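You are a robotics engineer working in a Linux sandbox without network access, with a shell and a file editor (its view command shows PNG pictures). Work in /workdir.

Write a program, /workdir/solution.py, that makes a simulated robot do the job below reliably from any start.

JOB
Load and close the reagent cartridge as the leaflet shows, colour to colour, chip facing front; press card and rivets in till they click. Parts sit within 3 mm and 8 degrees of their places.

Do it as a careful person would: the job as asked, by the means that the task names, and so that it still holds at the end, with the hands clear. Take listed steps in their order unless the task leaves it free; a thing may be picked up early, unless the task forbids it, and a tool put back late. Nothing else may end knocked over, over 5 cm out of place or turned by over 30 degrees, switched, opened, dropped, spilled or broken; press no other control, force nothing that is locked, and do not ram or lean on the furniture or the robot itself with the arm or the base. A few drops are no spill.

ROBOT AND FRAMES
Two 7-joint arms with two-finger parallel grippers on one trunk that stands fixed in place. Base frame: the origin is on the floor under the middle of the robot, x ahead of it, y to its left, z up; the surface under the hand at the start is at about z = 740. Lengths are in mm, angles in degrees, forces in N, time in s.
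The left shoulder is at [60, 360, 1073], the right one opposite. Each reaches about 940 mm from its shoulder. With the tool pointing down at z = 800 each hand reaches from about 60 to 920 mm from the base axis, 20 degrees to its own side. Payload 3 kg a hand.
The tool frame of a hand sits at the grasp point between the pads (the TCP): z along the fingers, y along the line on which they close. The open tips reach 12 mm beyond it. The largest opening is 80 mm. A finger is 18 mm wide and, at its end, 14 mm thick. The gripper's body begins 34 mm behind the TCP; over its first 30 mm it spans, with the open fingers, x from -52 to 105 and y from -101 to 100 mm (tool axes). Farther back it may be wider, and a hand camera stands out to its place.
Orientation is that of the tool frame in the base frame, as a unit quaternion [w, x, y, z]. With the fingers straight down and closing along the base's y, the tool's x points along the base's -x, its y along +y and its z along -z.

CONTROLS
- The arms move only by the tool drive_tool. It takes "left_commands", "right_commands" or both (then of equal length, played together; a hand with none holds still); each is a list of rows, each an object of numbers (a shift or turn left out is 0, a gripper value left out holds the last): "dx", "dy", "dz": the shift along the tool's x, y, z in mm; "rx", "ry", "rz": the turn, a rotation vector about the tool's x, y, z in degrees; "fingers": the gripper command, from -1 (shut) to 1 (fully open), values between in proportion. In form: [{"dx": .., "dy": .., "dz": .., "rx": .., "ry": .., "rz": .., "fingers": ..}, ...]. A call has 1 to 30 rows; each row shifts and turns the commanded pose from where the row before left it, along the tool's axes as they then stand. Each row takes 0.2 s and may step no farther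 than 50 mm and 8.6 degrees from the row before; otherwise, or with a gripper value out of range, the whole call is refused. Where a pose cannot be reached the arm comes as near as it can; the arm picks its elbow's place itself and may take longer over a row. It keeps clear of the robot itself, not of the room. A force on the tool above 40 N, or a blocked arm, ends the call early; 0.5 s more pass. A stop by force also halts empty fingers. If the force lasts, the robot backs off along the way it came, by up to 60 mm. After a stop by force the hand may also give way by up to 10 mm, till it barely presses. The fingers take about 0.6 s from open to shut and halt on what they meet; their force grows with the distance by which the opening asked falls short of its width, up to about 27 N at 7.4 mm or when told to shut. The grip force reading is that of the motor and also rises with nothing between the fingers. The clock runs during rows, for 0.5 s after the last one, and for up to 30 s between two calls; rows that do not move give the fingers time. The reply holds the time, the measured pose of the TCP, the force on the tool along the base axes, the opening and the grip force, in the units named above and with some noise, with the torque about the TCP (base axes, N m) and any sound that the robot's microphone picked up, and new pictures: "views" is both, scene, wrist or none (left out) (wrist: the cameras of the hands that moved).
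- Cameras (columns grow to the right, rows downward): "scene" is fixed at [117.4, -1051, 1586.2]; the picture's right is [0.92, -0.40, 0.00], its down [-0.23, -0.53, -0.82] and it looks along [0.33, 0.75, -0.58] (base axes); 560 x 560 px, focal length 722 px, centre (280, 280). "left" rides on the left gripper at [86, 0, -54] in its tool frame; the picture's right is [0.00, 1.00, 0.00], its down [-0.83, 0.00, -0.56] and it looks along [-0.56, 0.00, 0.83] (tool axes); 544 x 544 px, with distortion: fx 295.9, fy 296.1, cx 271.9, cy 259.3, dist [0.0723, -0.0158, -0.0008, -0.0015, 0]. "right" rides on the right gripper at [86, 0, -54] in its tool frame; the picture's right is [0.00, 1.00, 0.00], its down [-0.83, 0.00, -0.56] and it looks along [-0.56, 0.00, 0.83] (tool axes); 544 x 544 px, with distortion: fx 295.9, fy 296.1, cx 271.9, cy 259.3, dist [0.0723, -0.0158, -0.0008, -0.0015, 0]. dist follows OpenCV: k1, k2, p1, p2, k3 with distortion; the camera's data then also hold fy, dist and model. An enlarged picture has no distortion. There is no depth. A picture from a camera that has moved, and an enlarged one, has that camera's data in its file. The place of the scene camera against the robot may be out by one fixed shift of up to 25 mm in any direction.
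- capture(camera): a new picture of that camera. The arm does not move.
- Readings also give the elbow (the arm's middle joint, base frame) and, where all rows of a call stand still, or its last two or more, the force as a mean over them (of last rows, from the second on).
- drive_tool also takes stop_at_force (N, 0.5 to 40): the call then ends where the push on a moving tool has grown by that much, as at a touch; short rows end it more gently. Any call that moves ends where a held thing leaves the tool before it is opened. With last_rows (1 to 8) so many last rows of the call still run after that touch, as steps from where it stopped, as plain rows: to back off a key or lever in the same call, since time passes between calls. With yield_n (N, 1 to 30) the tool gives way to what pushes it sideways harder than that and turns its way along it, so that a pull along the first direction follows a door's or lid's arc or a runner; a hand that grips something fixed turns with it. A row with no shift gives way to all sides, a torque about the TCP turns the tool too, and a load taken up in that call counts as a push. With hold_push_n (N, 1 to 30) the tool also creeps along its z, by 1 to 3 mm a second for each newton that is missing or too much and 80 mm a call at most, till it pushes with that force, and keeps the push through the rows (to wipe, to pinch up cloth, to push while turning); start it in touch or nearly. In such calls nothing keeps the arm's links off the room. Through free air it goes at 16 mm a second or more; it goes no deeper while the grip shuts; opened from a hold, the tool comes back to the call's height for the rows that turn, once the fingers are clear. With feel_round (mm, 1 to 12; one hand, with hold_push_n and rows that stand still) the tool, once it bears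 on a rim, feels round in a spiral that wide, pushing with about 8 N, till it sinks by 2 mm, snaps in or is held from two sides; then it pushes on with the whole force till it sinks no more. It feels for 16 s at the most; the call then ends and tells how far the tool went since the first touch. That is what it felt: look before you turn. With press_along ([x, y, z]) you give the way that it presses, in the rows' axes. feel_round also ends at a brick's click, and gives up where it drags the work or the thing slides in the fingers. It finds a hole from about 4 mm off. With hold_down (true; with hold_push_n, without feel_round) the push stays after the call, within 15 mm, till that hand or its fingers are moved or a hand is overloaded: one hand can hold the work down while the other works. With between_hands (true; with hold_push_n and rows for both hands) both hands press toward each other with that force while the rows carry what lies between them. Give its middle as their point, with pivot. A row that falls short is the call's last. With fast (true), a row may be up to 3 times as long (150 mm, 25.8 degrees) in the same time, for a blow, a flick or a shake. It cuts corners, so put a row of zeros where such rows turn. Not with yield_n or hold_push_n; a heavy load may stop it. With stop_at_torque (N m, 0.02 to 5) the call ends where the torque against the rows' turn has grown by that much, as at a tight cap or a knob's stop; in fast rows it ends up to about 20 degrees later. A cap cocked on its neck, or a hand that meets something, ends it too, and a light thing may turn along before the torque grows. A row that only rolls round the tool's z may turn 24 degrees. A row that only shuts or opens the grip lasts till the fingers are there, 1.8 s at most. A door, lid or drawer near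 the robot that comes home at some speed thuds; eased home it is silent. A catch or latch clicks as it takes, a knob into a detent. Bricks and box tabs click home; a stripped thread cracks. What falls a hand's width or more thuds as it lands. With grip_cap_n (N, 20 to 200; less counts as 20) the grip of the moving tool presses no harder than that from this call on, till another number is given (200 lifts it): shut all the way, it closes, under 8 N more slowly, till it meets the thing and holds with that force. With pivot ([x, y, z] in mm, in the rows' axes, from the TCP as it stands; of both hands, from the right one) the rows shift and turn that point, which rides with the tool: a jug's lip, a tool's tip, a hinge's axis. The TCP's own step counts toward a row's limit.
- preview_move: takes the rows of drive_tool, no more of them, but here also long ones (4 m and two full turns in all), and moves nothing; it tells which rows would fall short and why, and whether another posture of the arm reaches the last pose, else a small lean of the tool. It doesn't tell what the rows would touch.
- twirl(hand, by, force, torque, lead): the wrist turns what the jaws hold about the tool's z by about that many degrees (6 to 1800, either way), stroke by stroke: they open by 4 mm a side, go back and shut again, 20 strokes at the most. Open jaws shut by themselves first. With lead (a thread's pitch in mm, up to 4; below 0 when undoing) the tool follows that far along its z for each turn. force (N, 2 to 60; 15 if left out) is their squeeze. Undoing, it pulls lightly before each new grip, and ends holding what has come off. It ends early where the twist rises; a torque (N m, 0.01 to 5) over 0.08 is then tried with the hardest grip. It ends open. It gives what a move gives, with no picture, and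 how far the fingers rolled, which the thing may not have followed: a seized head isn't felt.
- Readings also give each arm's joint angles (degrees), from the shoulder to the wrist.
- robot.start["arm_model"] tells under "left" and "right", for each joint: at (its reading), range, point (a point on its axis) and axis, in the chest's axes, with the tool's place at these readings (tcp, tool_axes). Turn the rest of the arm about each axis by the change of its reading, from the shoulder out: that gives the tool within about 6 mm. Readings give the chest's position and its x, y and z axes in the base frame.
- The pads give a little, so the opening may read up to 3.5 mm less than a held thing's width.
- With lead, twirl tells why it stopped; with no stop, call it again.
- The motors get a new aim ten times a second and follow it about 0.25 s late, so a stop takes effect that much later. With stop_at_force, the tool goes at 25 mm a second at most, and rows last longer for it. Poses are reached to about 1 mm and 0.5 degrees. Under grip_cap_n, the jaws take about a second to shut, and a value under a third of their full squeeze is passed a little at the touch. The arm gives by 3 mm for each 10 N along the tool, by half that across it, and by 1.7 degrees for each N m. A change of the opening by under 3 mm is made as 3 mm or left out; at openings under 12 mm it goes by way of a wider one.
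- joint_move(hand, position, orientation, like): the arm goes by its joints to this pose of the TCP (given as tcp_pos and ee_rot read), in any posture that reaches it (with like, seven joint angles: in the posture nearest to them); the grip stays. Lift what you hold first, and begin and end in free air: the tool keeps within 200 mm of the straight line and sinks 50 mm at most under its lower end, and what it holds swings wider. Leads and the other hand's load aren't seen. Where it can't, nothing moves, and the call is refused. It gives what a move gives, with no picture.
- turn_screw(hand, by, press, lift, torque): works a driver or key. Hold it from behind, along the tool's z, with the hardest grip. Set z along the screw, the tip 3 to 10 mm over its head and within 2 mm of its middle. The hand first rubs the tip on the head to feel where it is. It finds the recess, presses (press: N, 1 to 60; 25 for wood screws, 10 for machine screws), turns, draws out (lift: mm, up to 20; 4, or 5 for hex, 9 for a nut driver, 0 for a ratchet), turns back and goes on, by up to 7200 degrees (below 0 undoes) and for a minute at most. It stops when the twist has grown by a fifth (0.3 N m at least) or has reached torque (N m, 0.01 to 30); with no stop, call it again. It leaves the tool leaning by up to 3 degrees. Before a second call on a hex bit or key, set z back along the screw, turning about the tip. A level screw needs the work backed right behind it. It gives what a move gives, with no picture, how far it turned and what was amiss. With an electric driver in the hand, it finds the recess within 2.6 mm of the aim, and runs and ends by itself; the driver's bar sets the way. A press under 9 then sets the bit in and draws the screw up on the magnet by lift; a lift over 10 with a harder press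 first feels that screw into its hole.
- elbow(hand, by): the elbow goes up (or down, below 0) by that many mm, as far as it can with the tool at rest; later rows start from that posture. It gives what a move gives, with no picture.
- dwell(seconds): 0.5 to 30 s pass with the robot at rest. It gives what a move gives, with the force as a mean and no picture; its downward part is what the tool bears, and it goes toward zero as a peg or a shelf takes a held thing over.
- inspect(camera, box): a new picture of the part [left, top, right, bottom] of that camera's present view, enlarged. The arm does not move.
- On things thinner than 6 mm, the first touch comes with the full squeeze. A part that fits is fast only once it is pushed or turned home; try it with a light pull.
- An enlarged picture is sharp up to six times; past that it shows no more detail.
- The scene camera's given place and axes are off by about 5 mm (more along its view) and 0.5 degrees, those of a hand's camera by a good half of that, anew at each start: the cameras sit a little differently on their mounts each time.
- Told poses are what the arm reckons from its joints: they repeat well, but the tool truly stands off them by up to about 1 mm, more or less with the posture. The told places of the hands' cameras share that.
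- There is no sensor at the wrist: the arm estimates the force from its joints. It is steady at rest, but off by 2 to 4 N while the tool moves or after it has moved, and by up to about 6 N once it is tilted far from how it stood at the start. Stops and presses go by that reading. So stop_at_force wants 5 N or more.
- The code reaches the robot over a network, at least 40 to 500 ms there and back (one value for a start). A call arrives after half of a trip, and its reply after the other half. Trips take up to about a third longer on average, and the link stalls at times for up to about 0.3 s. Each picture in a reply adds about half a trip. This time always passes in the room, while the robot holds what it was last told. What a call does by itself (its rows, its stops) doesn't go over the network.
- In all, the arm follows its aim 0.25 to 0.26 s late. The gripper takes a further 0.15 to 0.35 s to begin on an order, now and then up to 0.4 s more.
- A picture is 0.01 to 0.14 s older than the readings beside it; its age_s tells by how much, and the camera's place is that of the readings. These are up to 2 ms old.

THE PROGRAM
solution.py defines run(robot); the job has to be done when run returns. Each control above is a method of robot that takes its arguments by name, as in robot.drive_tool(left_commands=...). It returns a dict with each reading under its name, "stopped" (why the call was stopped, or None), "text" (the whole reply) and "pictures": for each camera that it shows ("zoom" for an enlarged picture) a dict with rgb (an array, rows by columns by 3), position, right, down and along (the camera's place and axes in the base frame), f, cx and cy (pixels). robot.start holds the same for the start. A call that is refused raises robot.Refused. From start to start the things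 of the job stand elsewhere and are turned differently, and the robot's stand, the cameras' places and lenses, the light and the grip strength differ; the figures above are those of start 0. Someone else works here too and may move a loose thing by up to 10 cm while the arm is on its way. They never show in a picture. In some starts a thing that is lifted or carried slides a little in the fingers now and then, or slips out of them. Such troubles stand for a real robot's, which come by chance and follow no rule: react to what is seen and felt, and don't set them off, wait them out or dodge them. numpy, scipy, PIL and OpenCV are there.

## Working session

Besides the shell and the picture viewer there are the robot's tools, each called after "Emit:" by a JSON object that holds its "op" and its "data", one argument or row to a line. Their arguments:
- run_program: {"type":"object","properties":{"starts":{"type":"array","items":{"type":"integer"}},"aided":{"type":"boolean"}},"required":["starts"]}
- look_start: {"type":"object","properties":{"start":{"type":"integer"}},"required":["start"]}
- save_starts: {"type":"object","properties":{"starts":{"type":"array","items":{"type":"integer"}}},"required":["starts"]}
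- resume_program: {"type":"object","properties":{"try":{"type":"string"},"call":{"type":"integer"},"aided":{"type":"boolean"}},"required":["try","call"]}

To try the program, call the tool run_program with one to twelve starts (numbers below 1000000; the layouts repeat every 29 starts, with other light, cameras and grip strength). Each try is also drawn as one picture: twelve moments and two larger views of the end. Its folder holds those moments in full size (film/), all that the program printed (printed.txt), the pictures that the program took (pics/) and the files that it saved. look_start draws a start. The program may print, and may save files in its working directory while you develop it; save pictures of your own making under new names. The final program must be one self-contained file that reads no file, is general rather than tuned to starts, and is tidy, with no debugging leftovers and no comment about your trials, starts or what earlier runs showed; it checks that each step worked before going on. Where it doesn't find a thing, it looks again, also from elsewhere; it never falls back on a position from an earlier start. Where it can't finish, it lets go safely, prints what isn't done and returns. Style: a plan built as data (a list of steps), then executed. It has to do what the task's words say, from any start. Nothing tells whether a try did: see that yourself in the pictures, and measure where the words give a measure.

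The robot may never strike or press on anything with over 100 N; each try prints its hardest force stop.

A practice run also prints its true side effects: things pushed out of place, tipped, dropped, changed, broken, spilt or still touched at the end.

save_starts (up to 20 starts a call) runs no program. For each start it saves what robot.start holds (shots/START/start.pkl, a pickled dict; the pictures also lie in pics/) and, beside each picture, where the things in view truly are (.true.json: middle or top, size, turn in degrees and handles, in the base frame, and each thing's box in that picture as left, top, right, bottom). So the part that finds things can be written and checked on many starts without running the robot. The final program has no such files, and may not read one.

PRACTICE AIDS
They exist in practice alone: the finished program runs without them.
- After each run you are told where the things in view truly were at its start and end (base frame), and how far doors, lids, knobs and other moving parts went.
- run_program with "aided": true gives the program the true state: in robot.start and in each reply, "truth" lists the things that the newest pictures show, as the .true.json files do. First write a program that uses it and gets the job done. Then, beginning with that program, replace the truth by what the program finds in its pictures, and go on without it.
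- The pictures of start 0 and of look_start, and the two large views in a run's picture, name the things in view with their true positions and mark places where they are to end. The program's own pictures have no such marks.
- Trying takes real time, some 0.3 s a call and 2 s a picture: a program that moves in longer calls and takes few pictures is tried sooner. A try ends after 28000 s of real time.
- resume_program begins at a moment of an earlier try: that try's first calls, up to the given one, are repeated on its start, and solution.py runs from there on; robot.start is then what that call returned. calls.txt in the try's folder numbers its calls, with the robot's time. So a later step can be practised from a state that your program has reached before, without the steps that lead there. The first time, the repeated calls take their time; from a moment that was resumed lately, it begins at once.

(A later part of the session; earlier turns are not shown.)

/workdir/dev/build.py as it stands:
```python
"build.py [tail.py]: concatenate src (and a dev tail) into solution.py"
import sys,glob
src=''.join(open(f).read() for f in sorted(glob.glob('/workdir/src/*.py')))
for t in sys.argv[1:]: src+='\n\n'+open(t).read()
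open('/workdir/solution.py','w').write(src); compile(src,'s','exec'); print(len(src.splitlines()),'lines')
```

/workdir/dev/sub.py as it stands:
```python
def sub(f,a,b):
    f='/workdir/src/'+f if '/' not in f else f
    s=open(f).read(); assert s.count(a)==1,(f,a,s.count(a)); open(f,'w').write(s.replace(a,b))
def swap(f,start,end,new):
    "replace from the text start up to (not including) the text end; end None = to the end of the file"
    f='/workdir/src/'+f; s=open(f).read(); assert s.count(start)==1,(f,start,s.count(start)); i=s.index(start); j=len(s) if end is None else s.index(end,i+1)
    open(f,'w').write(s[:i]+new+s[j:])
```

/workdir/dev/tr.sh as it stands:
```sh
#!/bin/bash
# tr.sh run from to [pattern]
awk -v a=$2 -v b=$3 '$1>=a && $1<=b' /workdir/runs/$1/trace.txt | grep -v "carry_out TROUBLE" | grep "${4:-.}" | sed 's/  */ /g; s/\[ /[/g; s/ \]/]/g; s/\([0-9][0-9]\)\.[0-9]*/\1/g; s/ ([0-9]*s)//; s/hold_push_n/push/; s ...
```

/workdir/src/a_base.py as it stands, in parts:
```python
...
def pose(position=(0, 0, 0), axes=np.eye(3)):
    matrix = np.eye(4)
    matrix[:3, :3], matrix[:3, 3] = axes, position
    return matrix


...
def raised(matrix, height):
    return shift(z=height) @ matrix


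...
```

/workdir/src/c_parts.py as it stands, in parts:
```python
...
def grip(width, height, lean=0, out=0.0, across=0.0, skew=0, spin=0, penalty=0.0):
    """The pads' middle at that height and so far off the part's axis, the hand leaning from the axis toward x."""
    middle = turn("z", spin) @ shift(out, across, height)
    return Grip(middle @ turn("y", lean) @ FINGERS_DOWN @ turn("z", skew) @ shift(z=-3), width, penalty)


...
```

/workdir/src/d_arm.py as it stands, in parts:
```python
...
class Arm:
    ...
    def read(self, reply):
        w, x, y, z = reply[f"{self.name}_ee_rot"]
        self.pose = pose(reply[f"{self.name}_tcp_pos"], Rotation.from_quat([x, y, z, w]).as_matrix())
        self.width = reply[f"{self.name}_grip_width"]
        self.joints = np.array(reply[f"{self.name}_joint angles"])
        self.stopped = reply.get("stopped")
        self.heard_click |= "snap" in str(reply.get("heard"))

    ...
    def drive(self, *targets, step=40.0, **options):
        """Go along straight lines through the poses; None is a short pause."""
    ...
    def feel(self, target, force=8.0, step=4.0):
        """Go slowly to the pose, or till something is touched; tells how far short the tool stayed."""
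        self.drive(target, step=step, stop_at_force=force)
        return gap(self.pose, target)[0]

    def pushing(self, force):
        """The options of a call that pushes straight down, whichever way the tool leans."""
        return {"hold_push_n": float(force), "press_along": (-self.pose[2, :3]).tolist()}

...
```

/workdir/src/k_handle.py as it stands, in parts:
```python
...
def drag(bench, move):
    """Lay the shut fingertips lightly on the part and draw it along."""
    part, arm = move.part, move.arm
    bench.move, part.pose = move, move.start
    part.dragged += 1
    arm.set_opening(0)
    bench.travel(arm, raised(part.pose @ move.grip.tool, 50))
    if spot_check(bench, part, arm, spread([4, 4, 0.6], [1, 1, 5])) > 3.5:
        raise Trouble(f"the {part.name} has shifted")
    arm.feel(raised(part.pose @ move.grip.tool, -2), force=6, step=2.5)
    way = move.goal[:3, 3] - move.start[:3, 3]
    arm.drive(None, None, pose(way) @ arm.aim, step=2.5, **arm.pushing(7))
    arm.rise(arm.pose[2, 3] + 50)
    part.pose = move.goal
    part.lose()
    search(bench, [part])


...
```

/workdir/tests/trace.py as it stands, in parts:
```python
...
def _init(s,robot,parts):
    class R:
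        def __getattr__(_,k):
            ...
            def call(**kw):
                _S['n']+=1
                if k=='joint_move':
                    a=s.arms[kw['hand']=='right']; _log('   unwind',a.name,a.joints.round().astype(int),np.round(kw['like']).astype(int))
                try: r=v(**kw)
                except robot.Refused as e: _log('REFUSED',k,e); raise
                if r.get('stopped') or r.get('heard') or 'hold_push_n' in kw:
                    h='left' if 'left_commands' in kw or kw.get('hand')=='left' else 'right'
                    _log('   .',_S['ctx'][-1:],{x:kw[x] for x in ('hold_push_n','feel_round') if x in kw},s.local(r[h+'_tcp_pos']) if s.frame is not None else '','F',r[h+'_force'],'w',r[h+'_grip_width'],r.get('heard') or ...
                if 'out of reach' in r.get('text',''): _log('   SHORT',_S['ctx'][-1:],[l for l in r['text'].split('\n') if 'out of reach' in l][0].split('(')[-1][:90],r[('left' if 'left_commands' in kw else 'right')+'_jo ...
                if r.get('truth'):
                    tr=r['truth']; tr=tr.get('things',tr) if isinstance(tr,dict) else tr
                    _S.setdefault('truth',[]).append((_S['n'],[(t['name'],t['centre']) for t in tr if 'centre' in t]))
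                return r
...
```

```bash
cd /workdir && for r in runs/025*; do r=${r#runs/}; W=125 dev/tr.sh $r 0 2000 "DRAG\|\[drag\]\|find_parts" | grep -A3 DRAG | grep -v "^--" | head -12 | sed "s/^/${r#025_start}/"; done | head -60
```

```text
12 402 DRAG cover right c8.5 [-4.3 -116 0.4] t0.2 [4.2 -147 0.4] t0.2
12 414 find_parts 2 pics; [(cover, [3.4 -145 -0.6] t0.1)] doubt []
12 445 find_parts 2 pics; [(front left rivet, [-192 -186 25] t89)] doubt []
12 519 find_parts 2 pics; [(back right rivet, [63 -146 7.6] t90)] doubt []
12 546 DRAG back left rivet left c13 [-184 24 8.7] t90 [-203 50 8.7] t90
12 561 find_parts 2 pics; [(back left rivet, [-185 36 7.6] t89)] doubt []
12 578 find_parts 2 pics; [(back left rivet, [-288 21 7.6] t89)] doubt []
13 814 DRAG cover right c8.5 [3.3 -122 0.3] t0.2 [17 -151 0.3] t0.2
13 826 find_parts 2 pics; [(cover, [17 -149 0.7] t0.3)] doubt []
13 889 find_parts 2 pics; [(front right rivet, [47 -159 7.9] t89)] doubt []
13 918 DRAG front left rivet left c10 [-329 -213 8.7] t90 [-305 -235 8.7] t90
13 932 find_parts 2 pics; [(front left rivet, [-318 -230 8.9] t91)] doubt []
13 949 find_parts 2 pics; [(front left rivet, [-51 -189 8.] t90)] doubt []
13 977 DRAG back right rivet right c9.5 [-197 -219 5.6] t102 [-212 -226 5.6] t102
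13 990 find_parts 2 pics; [(back right rivet, [-203 -220 4.4] t97)] doubt []
13 990 DRAG back right rivet right c8.9 [-203 -220 3.5] t97 [-188 -225 3.5] t97
131001 find_parts 2 pics; [(back right rivet, [-192 -216 5.4] t99)] doubt []
21 253 DRAG pink vial right c8.1 [192 -151 8.] t88 [197 -166 8.] t88
21 265 find_parts 2 pics; [(pink vial, [196 -157 7.5] t89)] doubt []
21 279 find_parts 2 pics; [(pink vial, [196 -157 7.6] t88)] doubt []
21 294 find_parts 2 pics; [(pink vial, [196 -157 7.7] t88)] doubt []
21 294 DRAG pink vial right c8.2 [196 -157 8.] t88 [207 -169 8.] t88
21 305 find_parts 2 pics; [(pink vial, [206 -165 7.6] t88)] doubt []
21 323 find_parts 2 pics; [(pink vial, [185 -160 7.5] t88)] doubt []
21 323 DRAG pink vial right c8.2 [185 -160 8.] t88 [200 -167 8.] t88
21 334 find_parts 2 pics; [(pink vial, [197 -164 7.4] t89)] doubt []
21 355 find_parts 2 pics; [(pink vial, [200 -180 0.1] t0.1)] doubt []
21 385 find_parts 2 pics; [(chip card, [-254 -44 1.6] t91)] doubt []
22 297 DRAG purple vial right c13 [191 -19 8.3] t89 [241 -22 8.3] t89
22 308 find_parts 2 pics; [(purple vial, [187 -29 7.2] t89)] doubt []
22 308 DRAG purple vial right c14 [187 -29 8.3] t89 [237 -33 8.3] t89
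22 318 find_parts 2 pics; [(purple vial, [205 -30 8.] t89)] doubt []
22 318 DRAG purple vial right c10 [205 -30 8.4] t89 [252 -14 8.3] t89
22 328 find_parts 2 pics; [(purple vial, [242 -21 7.] t89)] doubt []
22 345 find_parts 2 pics; [(purple vial, [281 47 7.7] t88)] doubt []
22 363 find_parts 2 pics; [(purple vial, [280 20 -0.4] t0.1)] doubt []
22 469 DRAG chip card left c9.6 [-212 -91 2.6] t90 [-241 -77 2.6] t90
22 481 find_parts 2 pics; [(chip card, [-239 -77 3.1] t89)] doubt [chip card]
22 503 find_parts 2 pics; [(chip card, [-241 19 0.9] t88)] doubt [chip card]
22 507 DRAG chip card left c9.3 [-241 19 2.7] t90 [-272 9.1 2.7] t90
26 381 DRAG cover left c9.0 [-3.5 -103 3.9] t4.3 [-27 -125 3.8] t4.3
26 393 find_parts 2 pics; [(cover, [-21 -119 0.7] t0.1)] doubt []
26 393 DRAG cover left c8.1 [-21 -119 0.1] t0.1 [-10 -149 0.2] t0.1
26 403 find_parts 2 pics; [(cover, [-10 -148 0.8] t0.1)] doubt []
26 463 find_parts 2 pics; [(front left rivet, [-227 -34 9.1] t90)] doubt []
26 535 find_parts 2 pics; [(front right rivet, [-68 -189 9.1] t90)] doubt []
3 502 DRAG chip card left c8.9 [-417 -198 -6.] t88 [-411 -213 -6.] t88
3 512 find_parts 2 pics; [(chip card, [-411 -213 -7.8] t90)] doubt [chip card]
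3 516 DRAG chip card left c12 [-411 -212 -5.7] t90 [-410 -196 -5.7] t90
3 526 find_parts 2 pics; [(chip card, [-373 -197 -5.9] t90)] doubt [chip card]
3 530 DRAG chip card left c12 [-409 -197 -5.9] t90 [-415 -182 -5.9] t90
3 540 find_parts 2 pics; [(chip card, [-415 -183 -7.6] t92)] doubt [chip card]
3 545 DRAG chip card left c11 [-415 -182 -5.7] t90 [-426 -171 -5.7] t90
3 555 find_parts 2 pics; [(chip card, [-427 -171 -9.1] t87)] doubt [chip card]
3 559 DRAG chip card left c11 [-426 -171 -5.9] t90 [-442 -171 -5.9] t90
3 569 find_parts 2 pics; [(chip card, [-441 -170 -8.1] t85)] doubt [chip card]
3 573 DRAG chip card left c9.4 [-442 -170 -6.] t86 [-407 -206 -5.9] t86
3 583 find_parts 2 pics; [(chip card, [-372 -204 -6.7] t94)] doubt [chip card]
6 393 DRAG chip card right c12 [-51 -182 5.6] t90 [-53 -214 5.5] t90
6 403 find_parts 2 pics; [(chip card, [-62 -206 4.] t91)] doubt [chip card]
```

```bash
cd /workdir && cat > tmp/e.py <<'E'
exec(open('/workdir/dev/sub.py').read())
sub('k_handle.py','''    arm.feel(raised(part.pose @ move.grip.tool, -2), force=6, step=2.5)
    way = move.goal[:3, 3] - move.start[:3, 3]
    arm.drive(None, None, pose(way) @ arm.aim, step=2.5, **arm.pushing(7))
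''','''    short = arm.feel(raised(part.pose @ move.grip.tool, -5), force=6, step=2.5)
    pressing = raised(arm.aim, -min(short, 2.5))
    arm.drive(pressing, pose(move.goal[:3, 3] - move.start[:3, 3]) @ pressing, step=3, stop_at_force=22.0)
''')
sub('/workdir/tests/trace.py',"or 'hold_push_n' in kw:","or 'hold_push_n' in kw or kw.get('stop_at_force')==22:")
E
python3 tmp/e.py; python3 dev/build.py tests/trace.py
```

```text
2145 lines
```

Emit:
{"op": "run_program", "data": {
  "starts": [65,15,24,34,45,57],
  "aided": true
}}

```text
start 65: the program ran to its end; ended at 1130 s after 497 calls; force stops 0; side effects: none; picture: runs/027_start65/film.png
truly, at the start (base frame, mm): red reagent vial middle [679.0, -456.0, 767.0], turned -89.0 degrees; orange reagent vial middle [662.0, -268.0, 775.0], turned -14.0 degrees; yellow reagent vial middle [737.0, -303.0, 775.0], turned 35.0 degrees; green reagent vial middle [532.0, -462.0, 767.0], turned 100.0 degrees; blue reagent vial middle [626.0, -306.0, 777.0], turned -84.0 degrees; purple reagent vial middle [573.0, -446.0, 767.0], turned 127.0 degrees; pink reagent vial middle [662.0, -340.0, 775.0], turned 33.0 degrees; brown reagent vial middle [741.0, -262.0, 775.0], turned -17.0 degrees; teal buffer tank middle [775.0, 226.0, 775.0], turned -69.0 degrees; black buffer tank middle [725.0, 89.0, 775.0], turned -97.0 degrees; cream buffer tank middle [693.0, 217.0, 775.0], turned -135.0 degrees; white pooled library tube middle [611.0, 104.0, 770.0], turned -7.0 degrees; cartridge cover middle [564.0, -73.0, 760.0], turned -97.0 degrees; green chip card middle [641.0, 184.0, 766.0], turned -97.0 degrees; push rivet middle [756.0, 301.0, 749.0], turned 148.0 degrees; push rivet middle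 [599.0, 259.0, 756.0], turned -123.0 degrees
truly, at the end (base frame, mm): red reagent vial middle [731.0, -104.0, 780.0], turned 1.0 degrees; orange reagent vial middle [728.0, -133.0, 780.0], turned 89.0 degrees; yellow reagent vial middle [725.0, -160.0, 780.0], turned 92.0 degrees; green reagent vial middle [721.0, -188.0, 780.0], turned -123.0 degrees; blue reagent vial middle [678.0, -98.0, 780.0], turned -37.0 degrees; purple reagent vial middle [674.0, -126.0, 780.0], turned -40.0 degrees; pink reagent vial middle [671.0, -154.0, 780.0], turned 144.0 degrees; brown reagent vial middle [668.0, -181.0, 780.0], turned 72.0 degrees; teal buffer tank middle [731.0, 2.0, 780.0], turned -97.0 degrees; black buffer tank middle [726.0, -32.0, 780.0], turned -97.0 degrees; cream buffer tank middle [722.0, -66.0, 780.0], turned -97.0 degrees; white pooled library tube middle [680.0, 2.0, 785.0], turned 5.0 degrees; cartridge cover middle [706.0, -89.0, 821.0], turned -97.0 degrees; green chip card middle [673.0, -43.0, 786.0], turned -97.0 degrees; push rivet middle [759.0, 26.0, 813.0], turned 43.0 degrees; push rivet middle [680.0, 35.0, 813.0], turned 56.0 degrees
Done: find the cartridge.
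Done: find the parts.
Done: clear the space behind the cartridge.
Done: load the tanks.
Done: load the back row of vials.
Done: load the front row of vials.
Trying again: a move was stopped in row 10 (left hand): the held thing left the tool.
Done: press in the card and load the tube.
Done: check the load.
Done: put on the cover.
Trying again: a move was stopped in row 20 (left hand): the held thing left the tool.
Trying again: the fingers met something on their way to the back right rivet.
Trying again: a move was stopped in row 17 (right hand): the held thing left the tool.
Done: press in the rivets.
Done: check the cover and the rivets.
Done: take the hands away.

start 15: the program ran to its end; ended at 974 s after 427 calls; force stops 0; side effects: none; picture: runs/027_start15/film.png
truly, at the start (base frame, mm): red reagent vial middle [619.0, -358.0, 767.0], turned 75.0 degrees; orange reagent vial middle [707.0, -131.0, 775.0], turned 169.0 degrees; yellow reagent vial middle [708.0, -170.0, 775.0], turned 148.0 degrees; green reagent vial middle [756.0, -215.0, 775.0], turned 127.0 degrees; blue reagent vial middle [763.0, -174.0, 775.0], turned -101.0 degrees; purple reagent vial middle [774.0, -260.0, 775.0], turned 100.0 degrees; pink reagent vial middle [620.0, -314.0, 767.0], turned 16.0 degrees; brown reagent vial middle [755.0, -131.0, 775.0], turned 15.0 degrees; teal buffer tank middle [614.0, 348.0, 775.0], turned -161.0 degrees; black buffer tank middle [696.0, 216.0, 775.0], turned 91.0 degrees; cream buffer tank middle [707.0, 343.0, 775.0], turned -47.0 degrees; white pooled library tube middle [597.0, 189.0, 770.0], turned 179.0 degrees; cartridge cover middle [561.0, 32.0, 760.0], turned -84.0 degrees; green chip card middle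 [579.0, 300.0, 766.0], turned -84.0 degrees; push rivet middle [558.0, 406.0, 749.0], turned -71.0 degrees; push rivet middle [756.0, 293.0, 757.0], turned -67.0 degrees
truly, at the end (base frame, mm): red reagent vial middle [731.0, 38.0, 780.0], turned 62.0 degrees; orange reagent vial middle [733.0, 11.0, 780.0], turned 136.0 degrees; yellow reagent vial middle [736.0, -17.0, 780.0], turned 128.0 degrees; green reagent vial middle [739.0, -45.0, 780.0], turned -167.0 degrees; blue reagent vial middle [676.0, 33.0, 780.0], turned -44.0 degrees; purple reagent vial middle [680.0, 5.0, 780.0], turned 127.0 degrees; pink reagent vial middle [682.0, -23.0, 780.0], turned -154.0 degrees; brown reagent vial middle [686.0, -51.0, 780.0], turned -180.0 degrees; teal buffer tank middle [706.0, 142.0, 780.0], turned -84.0 degrees; black buffer tank middle [710.0, 108.0, 780.0], turned 96.0 degrees; cream buffer tank middle [714.0, 75.0, 780.0], turned -84.0 degrees; white pooled library tube middle [657.0, 131.0, 785.0], turned -112.0 degrees; cartridge cover middle [702.0, 47.0, 821.0], turned -84.0 degrees; green chip card middle [660.0, 85.0, 786.0], turned -84.0 degrees; push rivet middle [687.0, -76.0, 813.0], turned -98.0 degrees; push rivet middle [649.0, 163.0, 813.0], turned 35.0 degrees
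Done: find the cartridge.
Done: find the parts.
Done: clear the space behind the cartridge.
Done: load the tanks.
Done: load the back row of vials.
Done: load the front row of vials.
Done: press in the card and load the tube.
Done: check the load.
Trying again: a move was stopped in row 11 (left hand): the held thing left the tool.
Done: put on the cover.
Done: press in the rivets.
Done: check the cover and the rivets.
Done: take the hands away.

start 24: the program ran to its end; ended at 976 s after 463 calls; force stops 0; side effects: none; picture: runs/027_start24/film.png
truly, at the start (base frame, mm): red reagent vial middle [693.0, -407.0, 748.0], turned 179.0 degrees; orange reagent vial middle [680.0, -256.0, 775.0], turned 15.0 degrees; yellow reagent vial middle [735.0, -253.0, 775.0], turned -51.0 degrees; green reagent vial middle [569.0, -431.0, 767.0], turned -19.0 degrees; blue reagent vial middle [764.0, -213.0, 775.0], turned -13.0 degrees; purple reagent vial middle [630.0, -444.0, 767.0], turned -75.0 degrees; pink reagent vial middle [687.0, -301.0, 775.0], turned -18.0 degrees; brown reagent vial middle [647.0, -262.0, 777.0], turned -87.0 degrees; teal buffer tank middle [679.0, 204.0, 775.0], turned -87.0 degrees; black buffer tank middle [682.0, 144.0, 775.0], turned -87.0 degrees; cream buffer tank middle [661.0, 359.0, 767.0], turned 125.0 degrees; white pooled library tube middle [620.0, 152.0, 770.0], turned -99.0 degrees; cartridge cover middle [549.0, -42.0, 760.0], turned -87.0 degrees; green chip card middle [583.0, 225.0, 766.0], turned -87.0 degrees; push rivet middle [531.0, 344.0, 749.0], turned 151.0 degrees; push rivet middle [580.0, 278.0, 756.0], turned 20.0 degrees
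truly, at the end (base frame, mm): red reagent vial middle [718.0, -47.0, 780.0], turned 42.0 degrees; orange reagent vial middle [720.0, -75.0, 780.0], turned 28.0 degrees; yellow reagent vial middle [721.0, -103.0, 780.0], turned 73.0 degrees; green reagent vial middle [722.0, -130.0, 780.0], turned 44.0 degrees; blue reagent vial middle [664.0, -49.0, 780.0], turned 34.0 degrees; purple reagent vial middle [666.0, -77.0, 780.0], turned 65.0 degrees; pink reagent vial middle [667.0, -105.0, 780.0], turned 119.0 degrees; brown reagent vial middle [667.0, -133.0, 780.0], turned -72.0 degrees; teal buffer tank middle [701.0, 59.0, 780.0], turned -88.0 degrees; black buffer tank middle [702.0, 24.0, 780.0], turned -87.0 degrees; cream buffer tank middle [704.0, -10.0, 780.0], turned 92.0 degrees; white pooled library tube middle [651.0, 51.0, 785.0], turned -14.0 degrees; cartridge cover middle [691.0, -36.0, 821.0], turned -88.0 degrees; green chip card middle [651.0, 5.0, 786.0], turned -88.0 degrees; push rivet middle [726.0, 87.0, 813.0], turned 109.0 degrees; push rivet middle [646.0, 84.0, 813.0], turned 125.0 degrees
Done: find the cartridge.
Done: find the parts.
Done: clear the space behind the cartridge.
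Done: load the tanks.
Done: load the back row of vials.
Done: load the front row of vials.
Done: press in the card and load the tube.
Done: check the load.
Done: put on the cover.
Done: press in the rivets.
Done: check the cover and the rivets.
Done: take the hands away.

start 34: the program ran to its end; ended at 981 s after 465 calls; force stops 0; side effects: none; picture: runs/027_start34/film.png
truly, at the start (base frame, mm): red reagent vial middle [710.0, -373.0, 775.0], turned 42.0 degrees; orange reagent vial middle [682.0, -207.0, 775.0], turned 123.0 degrees; yellow reagent vial middle [740.0, -269.0, 775.0], turned -46.0 degrees; green reagent vial middle [671.0, -301.0, 775.0], turned -46.0 degrees; blue reagent vial middle [602.0, -216.0, 777.0], turned -93.0 degrees; purple reagent vial middle [565.0, -314.0, 775.0], turned -141.0 degrees; pink reagent vial middle [524.0, -388.0, 767.0], turned 164.0 degrees; brown reagent vial middle [765.0, -202.0, 775.0], turned -65.0 degrees; teal buffer tank middle [786.0, 204.0, 775.0], turned 21.0 degrees; black buffer tank middle [835.0, 126.0, 754.0], turned 62.0 degrees; cream buffer tank middle [629.0, 336.0, 767.0], turned -66.0 degrees; white pooled library tube middle [598.0, 156.0, 770.0], turned -92.0 degrees; cartridge cover middle [565.0, -32.0, 760.0], turned -93.0 degrees; green chip card middle [626.0, 230.0, 766.0], turned -93.0 degrees; push rivet middle [799.0, 336.0, 748.0], turned -16.0 degrees; push rivet middle [523.0, 333.0, 749.0], turned -17.0 degrees
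truly, at the end (base frame, mm): red reagent vial middle [735.0, -52.0, 780.0], turned -171.0 degrees; orange reagent vial middle [733.0, -80.0, 780.0], turned 148.0 degrees; yellow reagent vial middle [732.0, -108.0, 780.0], turned 112.0 degrees; green reagent vial middle [730.0, -136.0, 780.0], turned 6.0 degrees; blue reagent vial middle [681.0, -49.0, 780.0], turned 24.0 degrees; purple reagent vial middle [680.0, -77.0, 780.0], turned -57.0 degrees; pink reagent vial middle [678.0, -105.0, 780.0], turned -157.0 degrees; brown reagent vial middle [677.0, -133.0, 780.0], turned -37.0 degrees; teal buffer tank middle [728.0, 54.0, 780.0], turned -93.0 degrees; black buffer tank middle [726.0, 21.0, 780.0], turned -93.0 degrees; cream buffer tank middle [724.0, -14.0, 780.0], turned -93.0 degrees; white pooled library tube middle [677.0, 51.0, 785.0], turned -29.0 degrees; cartridge cover middle [709.0, -39.0, 821.0], turned -93.0 degrees; green chip card middle [673.0, 5.0, 786.0], turned -93.0 degrees; push rivet middle [730.0, -161.0, 813.0], turned 53.0 degrees; push rivet middle [674.0, -158.0, 813.0], turned -157.0 degrees
Done: find the cartridge.
Done: find the parts.
Done: clear the space behind the cartridge.
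Done: load the tanks.
Done: load the back row of vials.
Done: load the front row of vials.
Done: press in the card and load the tube.
Done: check the load.
Done: put on the cover.
Trying again: the fingers met something on their way to the back left rivet.
Done: press in the rivets.
Done: check the cover and the rivets.
Done: take the hands away.

start 45: the program ran to its end; ended at 1145 s after 543 calls; force stops 0; side effects: none; picture: runs/027_start45/film.png
truly, at the start (base frame, mm): red reagent vial middle [520.0, -604.0, 748.0], turned 155.0 degrees; orange reagent vial middle [638.0, -434.0, 775.0], turned -147.0 degrees; yellow reagent vial middle [706.0, -377.0, 775.0], turned 25.0 degrees; green reagent vial middle [640.0, -490.0, 775.0], turned -179.0 degrees; blue reagent vial middle [553.0, -380.0, 777.0], turned -96.0 degrees; purple reagent vial middle [573.0, -566.0, 767.0], turned -112.0 degrees; pink reagent vial middle [543.0, -566.0, 748.0], turned 4.0 degrees; brown reagent vial middle [650.0, -398.0, 775.0], turned 177.0 degrees; teal buffer tank middle [682.0, 56.0, 775.0], turned 2.0 degrees; black buffer tank middle [823.0, 60.0, 767.0], turned -176.0 degrees; cream buffer tank middle [762.0, 111.0, 775.0], turned 98.0 degrees; white pooled library tube middle [652.0, -9.0, 770.0], turned 143.0 degrees; cartridge cover middle [526.0, -194.0, 760.0], turned -96.0 degrees; green chip card middle [600.0, 65.0, 766.0], turned -96.0 degrees; push rivet middle [574.0, 60.0, 757.0], turned 97.0 degrees; push rivet middle [569.0, 93.0, 757.0], turned -27.0 degrees
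truly, at the end (base frame, mm): red reagent vial middle [693.0, -222.0, 780.0], turned -40.0 degrees; orange reagent vial middle [691.0, -250.0, 780.0], turned -119.0 degrees; yellow reagent vial middle [688.0, -278.0, 780.0], turned 136.0 degrees; green reagent vial middle [685.0, -306.0, 780.0], turned 130.0 degrees; blue reagent vial middle [640.0, -217.0, 780.0], turned 71.0 degrees; purple reagent vial middle [637.0, -245.0, 780.0], turned -105.0 degrees; pink reagent vial middle [634.0, -272.0, 780.0], turned -82.0 degrees; brown reagent vial middle [631.0, -300.0, 780.0], turned -97.0 degrees; teal buffer tank middle [691.0, -115.0, 780.0], turned 84.0 degrees; black buffer tank middle [688.0, -149.0, 780.0], turned 84.0 degrees; cream buffer tank middle [685.0, -183.0, 780.0], turned 84.0 degrees; white pooled library tube middle [641.0, -116.0, 785.0], turned 171.0 degrees; cartridge cover middle [668.0, -208.0, 821.0], turned -96.0 degrees; green chip card middle [634.0, -162.0, 786.0], turned -96.0 degrees; push rivet middle [628.0, -325.0, 813.0], turned -62.0 degrees; push rivet middle [641.0, -83.0, 813.0], turned -133.0 degrees
Done: find the cartridge.
Done: find the parts.
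Done: clear the space behind the cartridge.
Trying again: the fingers met something on their way to the teal tank.
Done: load the tanks.
Done: load the back row of vials.
Trying again: the fingers are 11 mm apart where the pink vial should be between them.
Done: load the front row of vials.
Done: press in the card and load the tube.
Done: check the load.
Done: put on the cover.
Trying again: a move was stopped in row 20 (right hand): the held thing left the tool.
Trying again: a move was stopped in row 25 (left hand): the held thing left the tool.
Done: press in the rivets.
Done: check the cover and the rivets.
Done: take the hands away.

start 57: the program ran to its end; ended at 1106 s after 473 calls; force stops 0; side effects: none; picture: runs/027_start57/film.png
truly, at the start (base frame, mm): red reagent vial middle [695.0, -738.0, 775.0], turned -47.0 degrees; orange reagent vial middle [719.0, -622.0, 775.0], turned -89.0 degrees; yellow reagent vial middle [674.0, -628.0, 775.0], turned -106.0 degrees; green reagent vial middle [654.0, -767.0, 775.0], turned -105.0 degrees; blue reagent vial middle [577.0, -621.0, 777.0], turned -89.0 degrees; purple reagent vial middle [554.0, -803.0, 767.0], turned -77.0 degrees; pink reagent vial middle [579.0, -705.0, 777.0], turned -89.0 degrees; brown reagent vial middle [785.0, -541.0, 748.0], turned 90.0 degrees; teal buffer tank middle [495.0, -20.0, 767.0], turned -34.0 degrees; black buffer tank middle [745.0, -228.0, 775.0], turned -11.0 degrees; cream buffer tank middle [652.0, -69.0, 771.0], turned -17.0 degrees; white pooled library tube middle [603.0, -288.0, 770.0], turned -106.0 degrees; cartridge cover middle [529.0, -440.0, 760.0], turned -89.0 degrees; green chip card middle [572.0, -174.0, 766.0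], turned -89.0 degrees; push rivet middle [720.0, -142.0, 757.0], turned 41.0 degrees; push rivet middle [517.0, -78.0, 752.0], turned 85.0 degrees
truly, at the end (base frame, mm): red reagent vial middle [698.0, -451.0, 780.0], turned 45.0 degrees; orange reagent vial middle [699.0, -479.0, 780.0], turned -54.0 degrees; yellow reagent vial middle [699.0, -506.0, 780.0], turned -71.0 degrees; green reagent vial middle [700.0, -534.0, 780.0], turned -3.0 degrees; blue reagent vial middle [645.0, -451.0, 780.0], turned -59.0 degrees; purple reagent vial middle [645.0, -479.0, 780.0], turned -42.0 degrees; pink reagent vial middle [646.0, -507.0, 780.0], turned 107.0 degrees; brown reagent vial middle [646.0, -536.0, 780.0], turned 147.0 degrees; teal buffer tank middle [683.0, -345.0, 780.0], turned -89.0 degrees; black buffer tank middle [684.0, -378.0, 780.0], turned 91.0 degrees; cream buffer tank middle [685.0, -413.0, 780.0], turned -89.0 degrees; white pooled library tube middle [633.0, -352.0, 785.0], turned -42.0 degrees; cartridge cover middle [671.0, -439.0, 821.0], turned -89.0 degrees; green chip card middle [632.0, -398.0, 786.0], turned -89.0 degrees; push rivet middle [645.0, -560.0, 813.0], turned -92.0 degrees; push rivet middle [701.0, -559.0, 813.0], turned -113.0 degrees
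Done: find the cartridge.
Done: find the parts.
Done: clear the space behind the cartridge.
Done: load the tanks.
Done: load the back row of vials.
Done: load the front row of vials.
Done: press in the card and load the tube.
Done: check the load.
Done: put on the cover.
Done: press in the rivets.
Done: check the cover and the rivets.
Done: take the hands away.
```

```bash
cd /workdir && cp solution.py tmp/solution_027.py; for r in 45 34 65; do W=150 dev/tr.sh 027_start$r 0 900 | grep -B3 -A3 "pick TROUBLE"; echo; done
```

```text
 73 MOVE teal tank right c1.2 grip 0 tilt 0 0 from [-264 -13 0.1] t0.0 SEAT
 77 fit spot_check TANK shown 1.00 q 0.85 [0.1 0.2 -0.6] [-0.1 -0.1 0.1]
 79 . [pick] {} [-264 -13 66] F [-0.8, -1.6, 0.4] w 69 touch
 79 pick TROUBLE the fingers met something on their way to the teal tank
 84 find_parts 2 pics; [(teal tank, [-196 3.8 -1.1] t0.4)] doubt []
 84 MOVE teal tank left c2.4 grip 0 tilt 0 0 from [-195 3.9 0.1] t0.0 SEAT
 88 fit spot_check TANK shown 1.00 q 0.85 [0.1 -1.2 -0.8] [-0.1 -0. -0.2]
--
 242 MOVE pink vial right c5.2 grip 7 tilt 19 70 from [341 -91 0.2] t88 to [420 -80 -8.] t0.0
 245 fit spot_check VIAL shown 1.00 q 0.92 [0.7 -0.2 -0.] [0. -0.3 -0.2]
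 249 . [pick] {} [386 -81 21] F [0.7, -0.6, -0.7] w 11 the held thing left the tool; the comman
 249 pick TROUBLE the fingers are 11 mm apart where the pink vial should be between them
 255 find_parts 2 pics; [(pink vial, [341 -94 0.3] t88)] doubt []
 255 MOVE pink vial right c5.2 grip 6 tilt 29 60 from [341 -94 0.2] t88 to [420 -80 -8.] t0.0
 258 fit spot_check VIAL shown 1.00 q 0.92 [1.3 0.5 -0.2] [0. -0.3 0.3]

 404 MOVE back left rivet right c9.9 grip 37 tilt 0 0 from [-207 -207 8.8] t90 to [-51 -189 8.6] t90
 407 fit spot_check RIVET shown 1.00 q 0.96 [-0.7 2. 0.1] [0. -0.1 -0.5]
 409 . [pick] {} [-194 -204 30] F [0.5, -0.2, -0.1] w 33 touch
 409 pick TROUBLE the fingers met something on their way to the back left rivet
 414 find_parts 2 pics; [(back left rivet, [-208 -205 9.] t90)] doubt []
 414 DRAG back left rivet right c9.7 [-208 -205 8.8] t90 [-185 -228 8.8] t90
 417 fit spot_check RIVET shown 0.76 q 0.95 [0.1 -0.1 0.] [0. -0.1 -0.7]

 344 unwind right [8 14 -57 113 13 60 19] [-46 8 0 114 0 58 28]
 347 fit spot_check RIVET shown 1.00 q 0.65 [0.3 0.4 0.] [-0.1 0. -3.7]
 349 . [pick] {} [-233 -240 14] F [-0.3, 0.0, 2.0] w 30 touch
 349 pick TROUBLE the fingers met something on their way to the back right rivet
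 354 find_parts 2 pics; [(back right rivet, [-243 -261 -0.1] t89)] doubt []
 354 MOVE back right rivet right c4.7 grip 24 tilt 20 70 from [-243 -261 1.] t90 SEAT
 357 fit spot_check RIVET shown 1.00 q 0.62 [0.5 0.6 0.1] [-0.1 0. -0.3]
```

View /workdir/runs/027_start45/film.png

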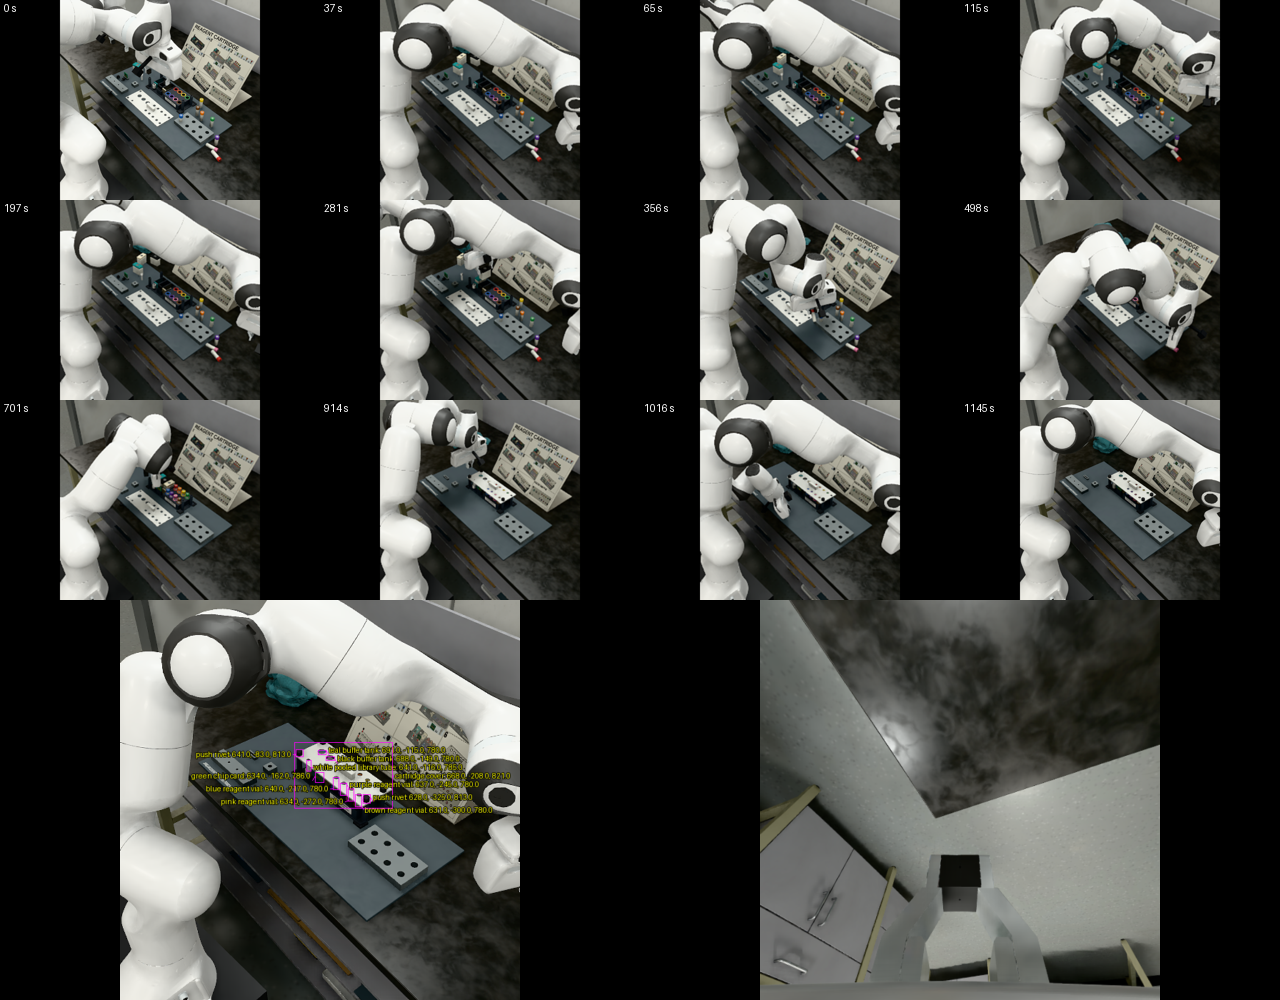

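```bash
cd /workdir && W=150 dev/tr.sh 027_start65 325 343 "MOVE\|aim\|find"; python3 dev/build.py tests/trace.py tests/drops.py
```

```text
 340 MOVE back right rivet right c3.6 grip 7 tilt 20 70 from [-242 -261 1.] t90 SEAT
2174 lines
```

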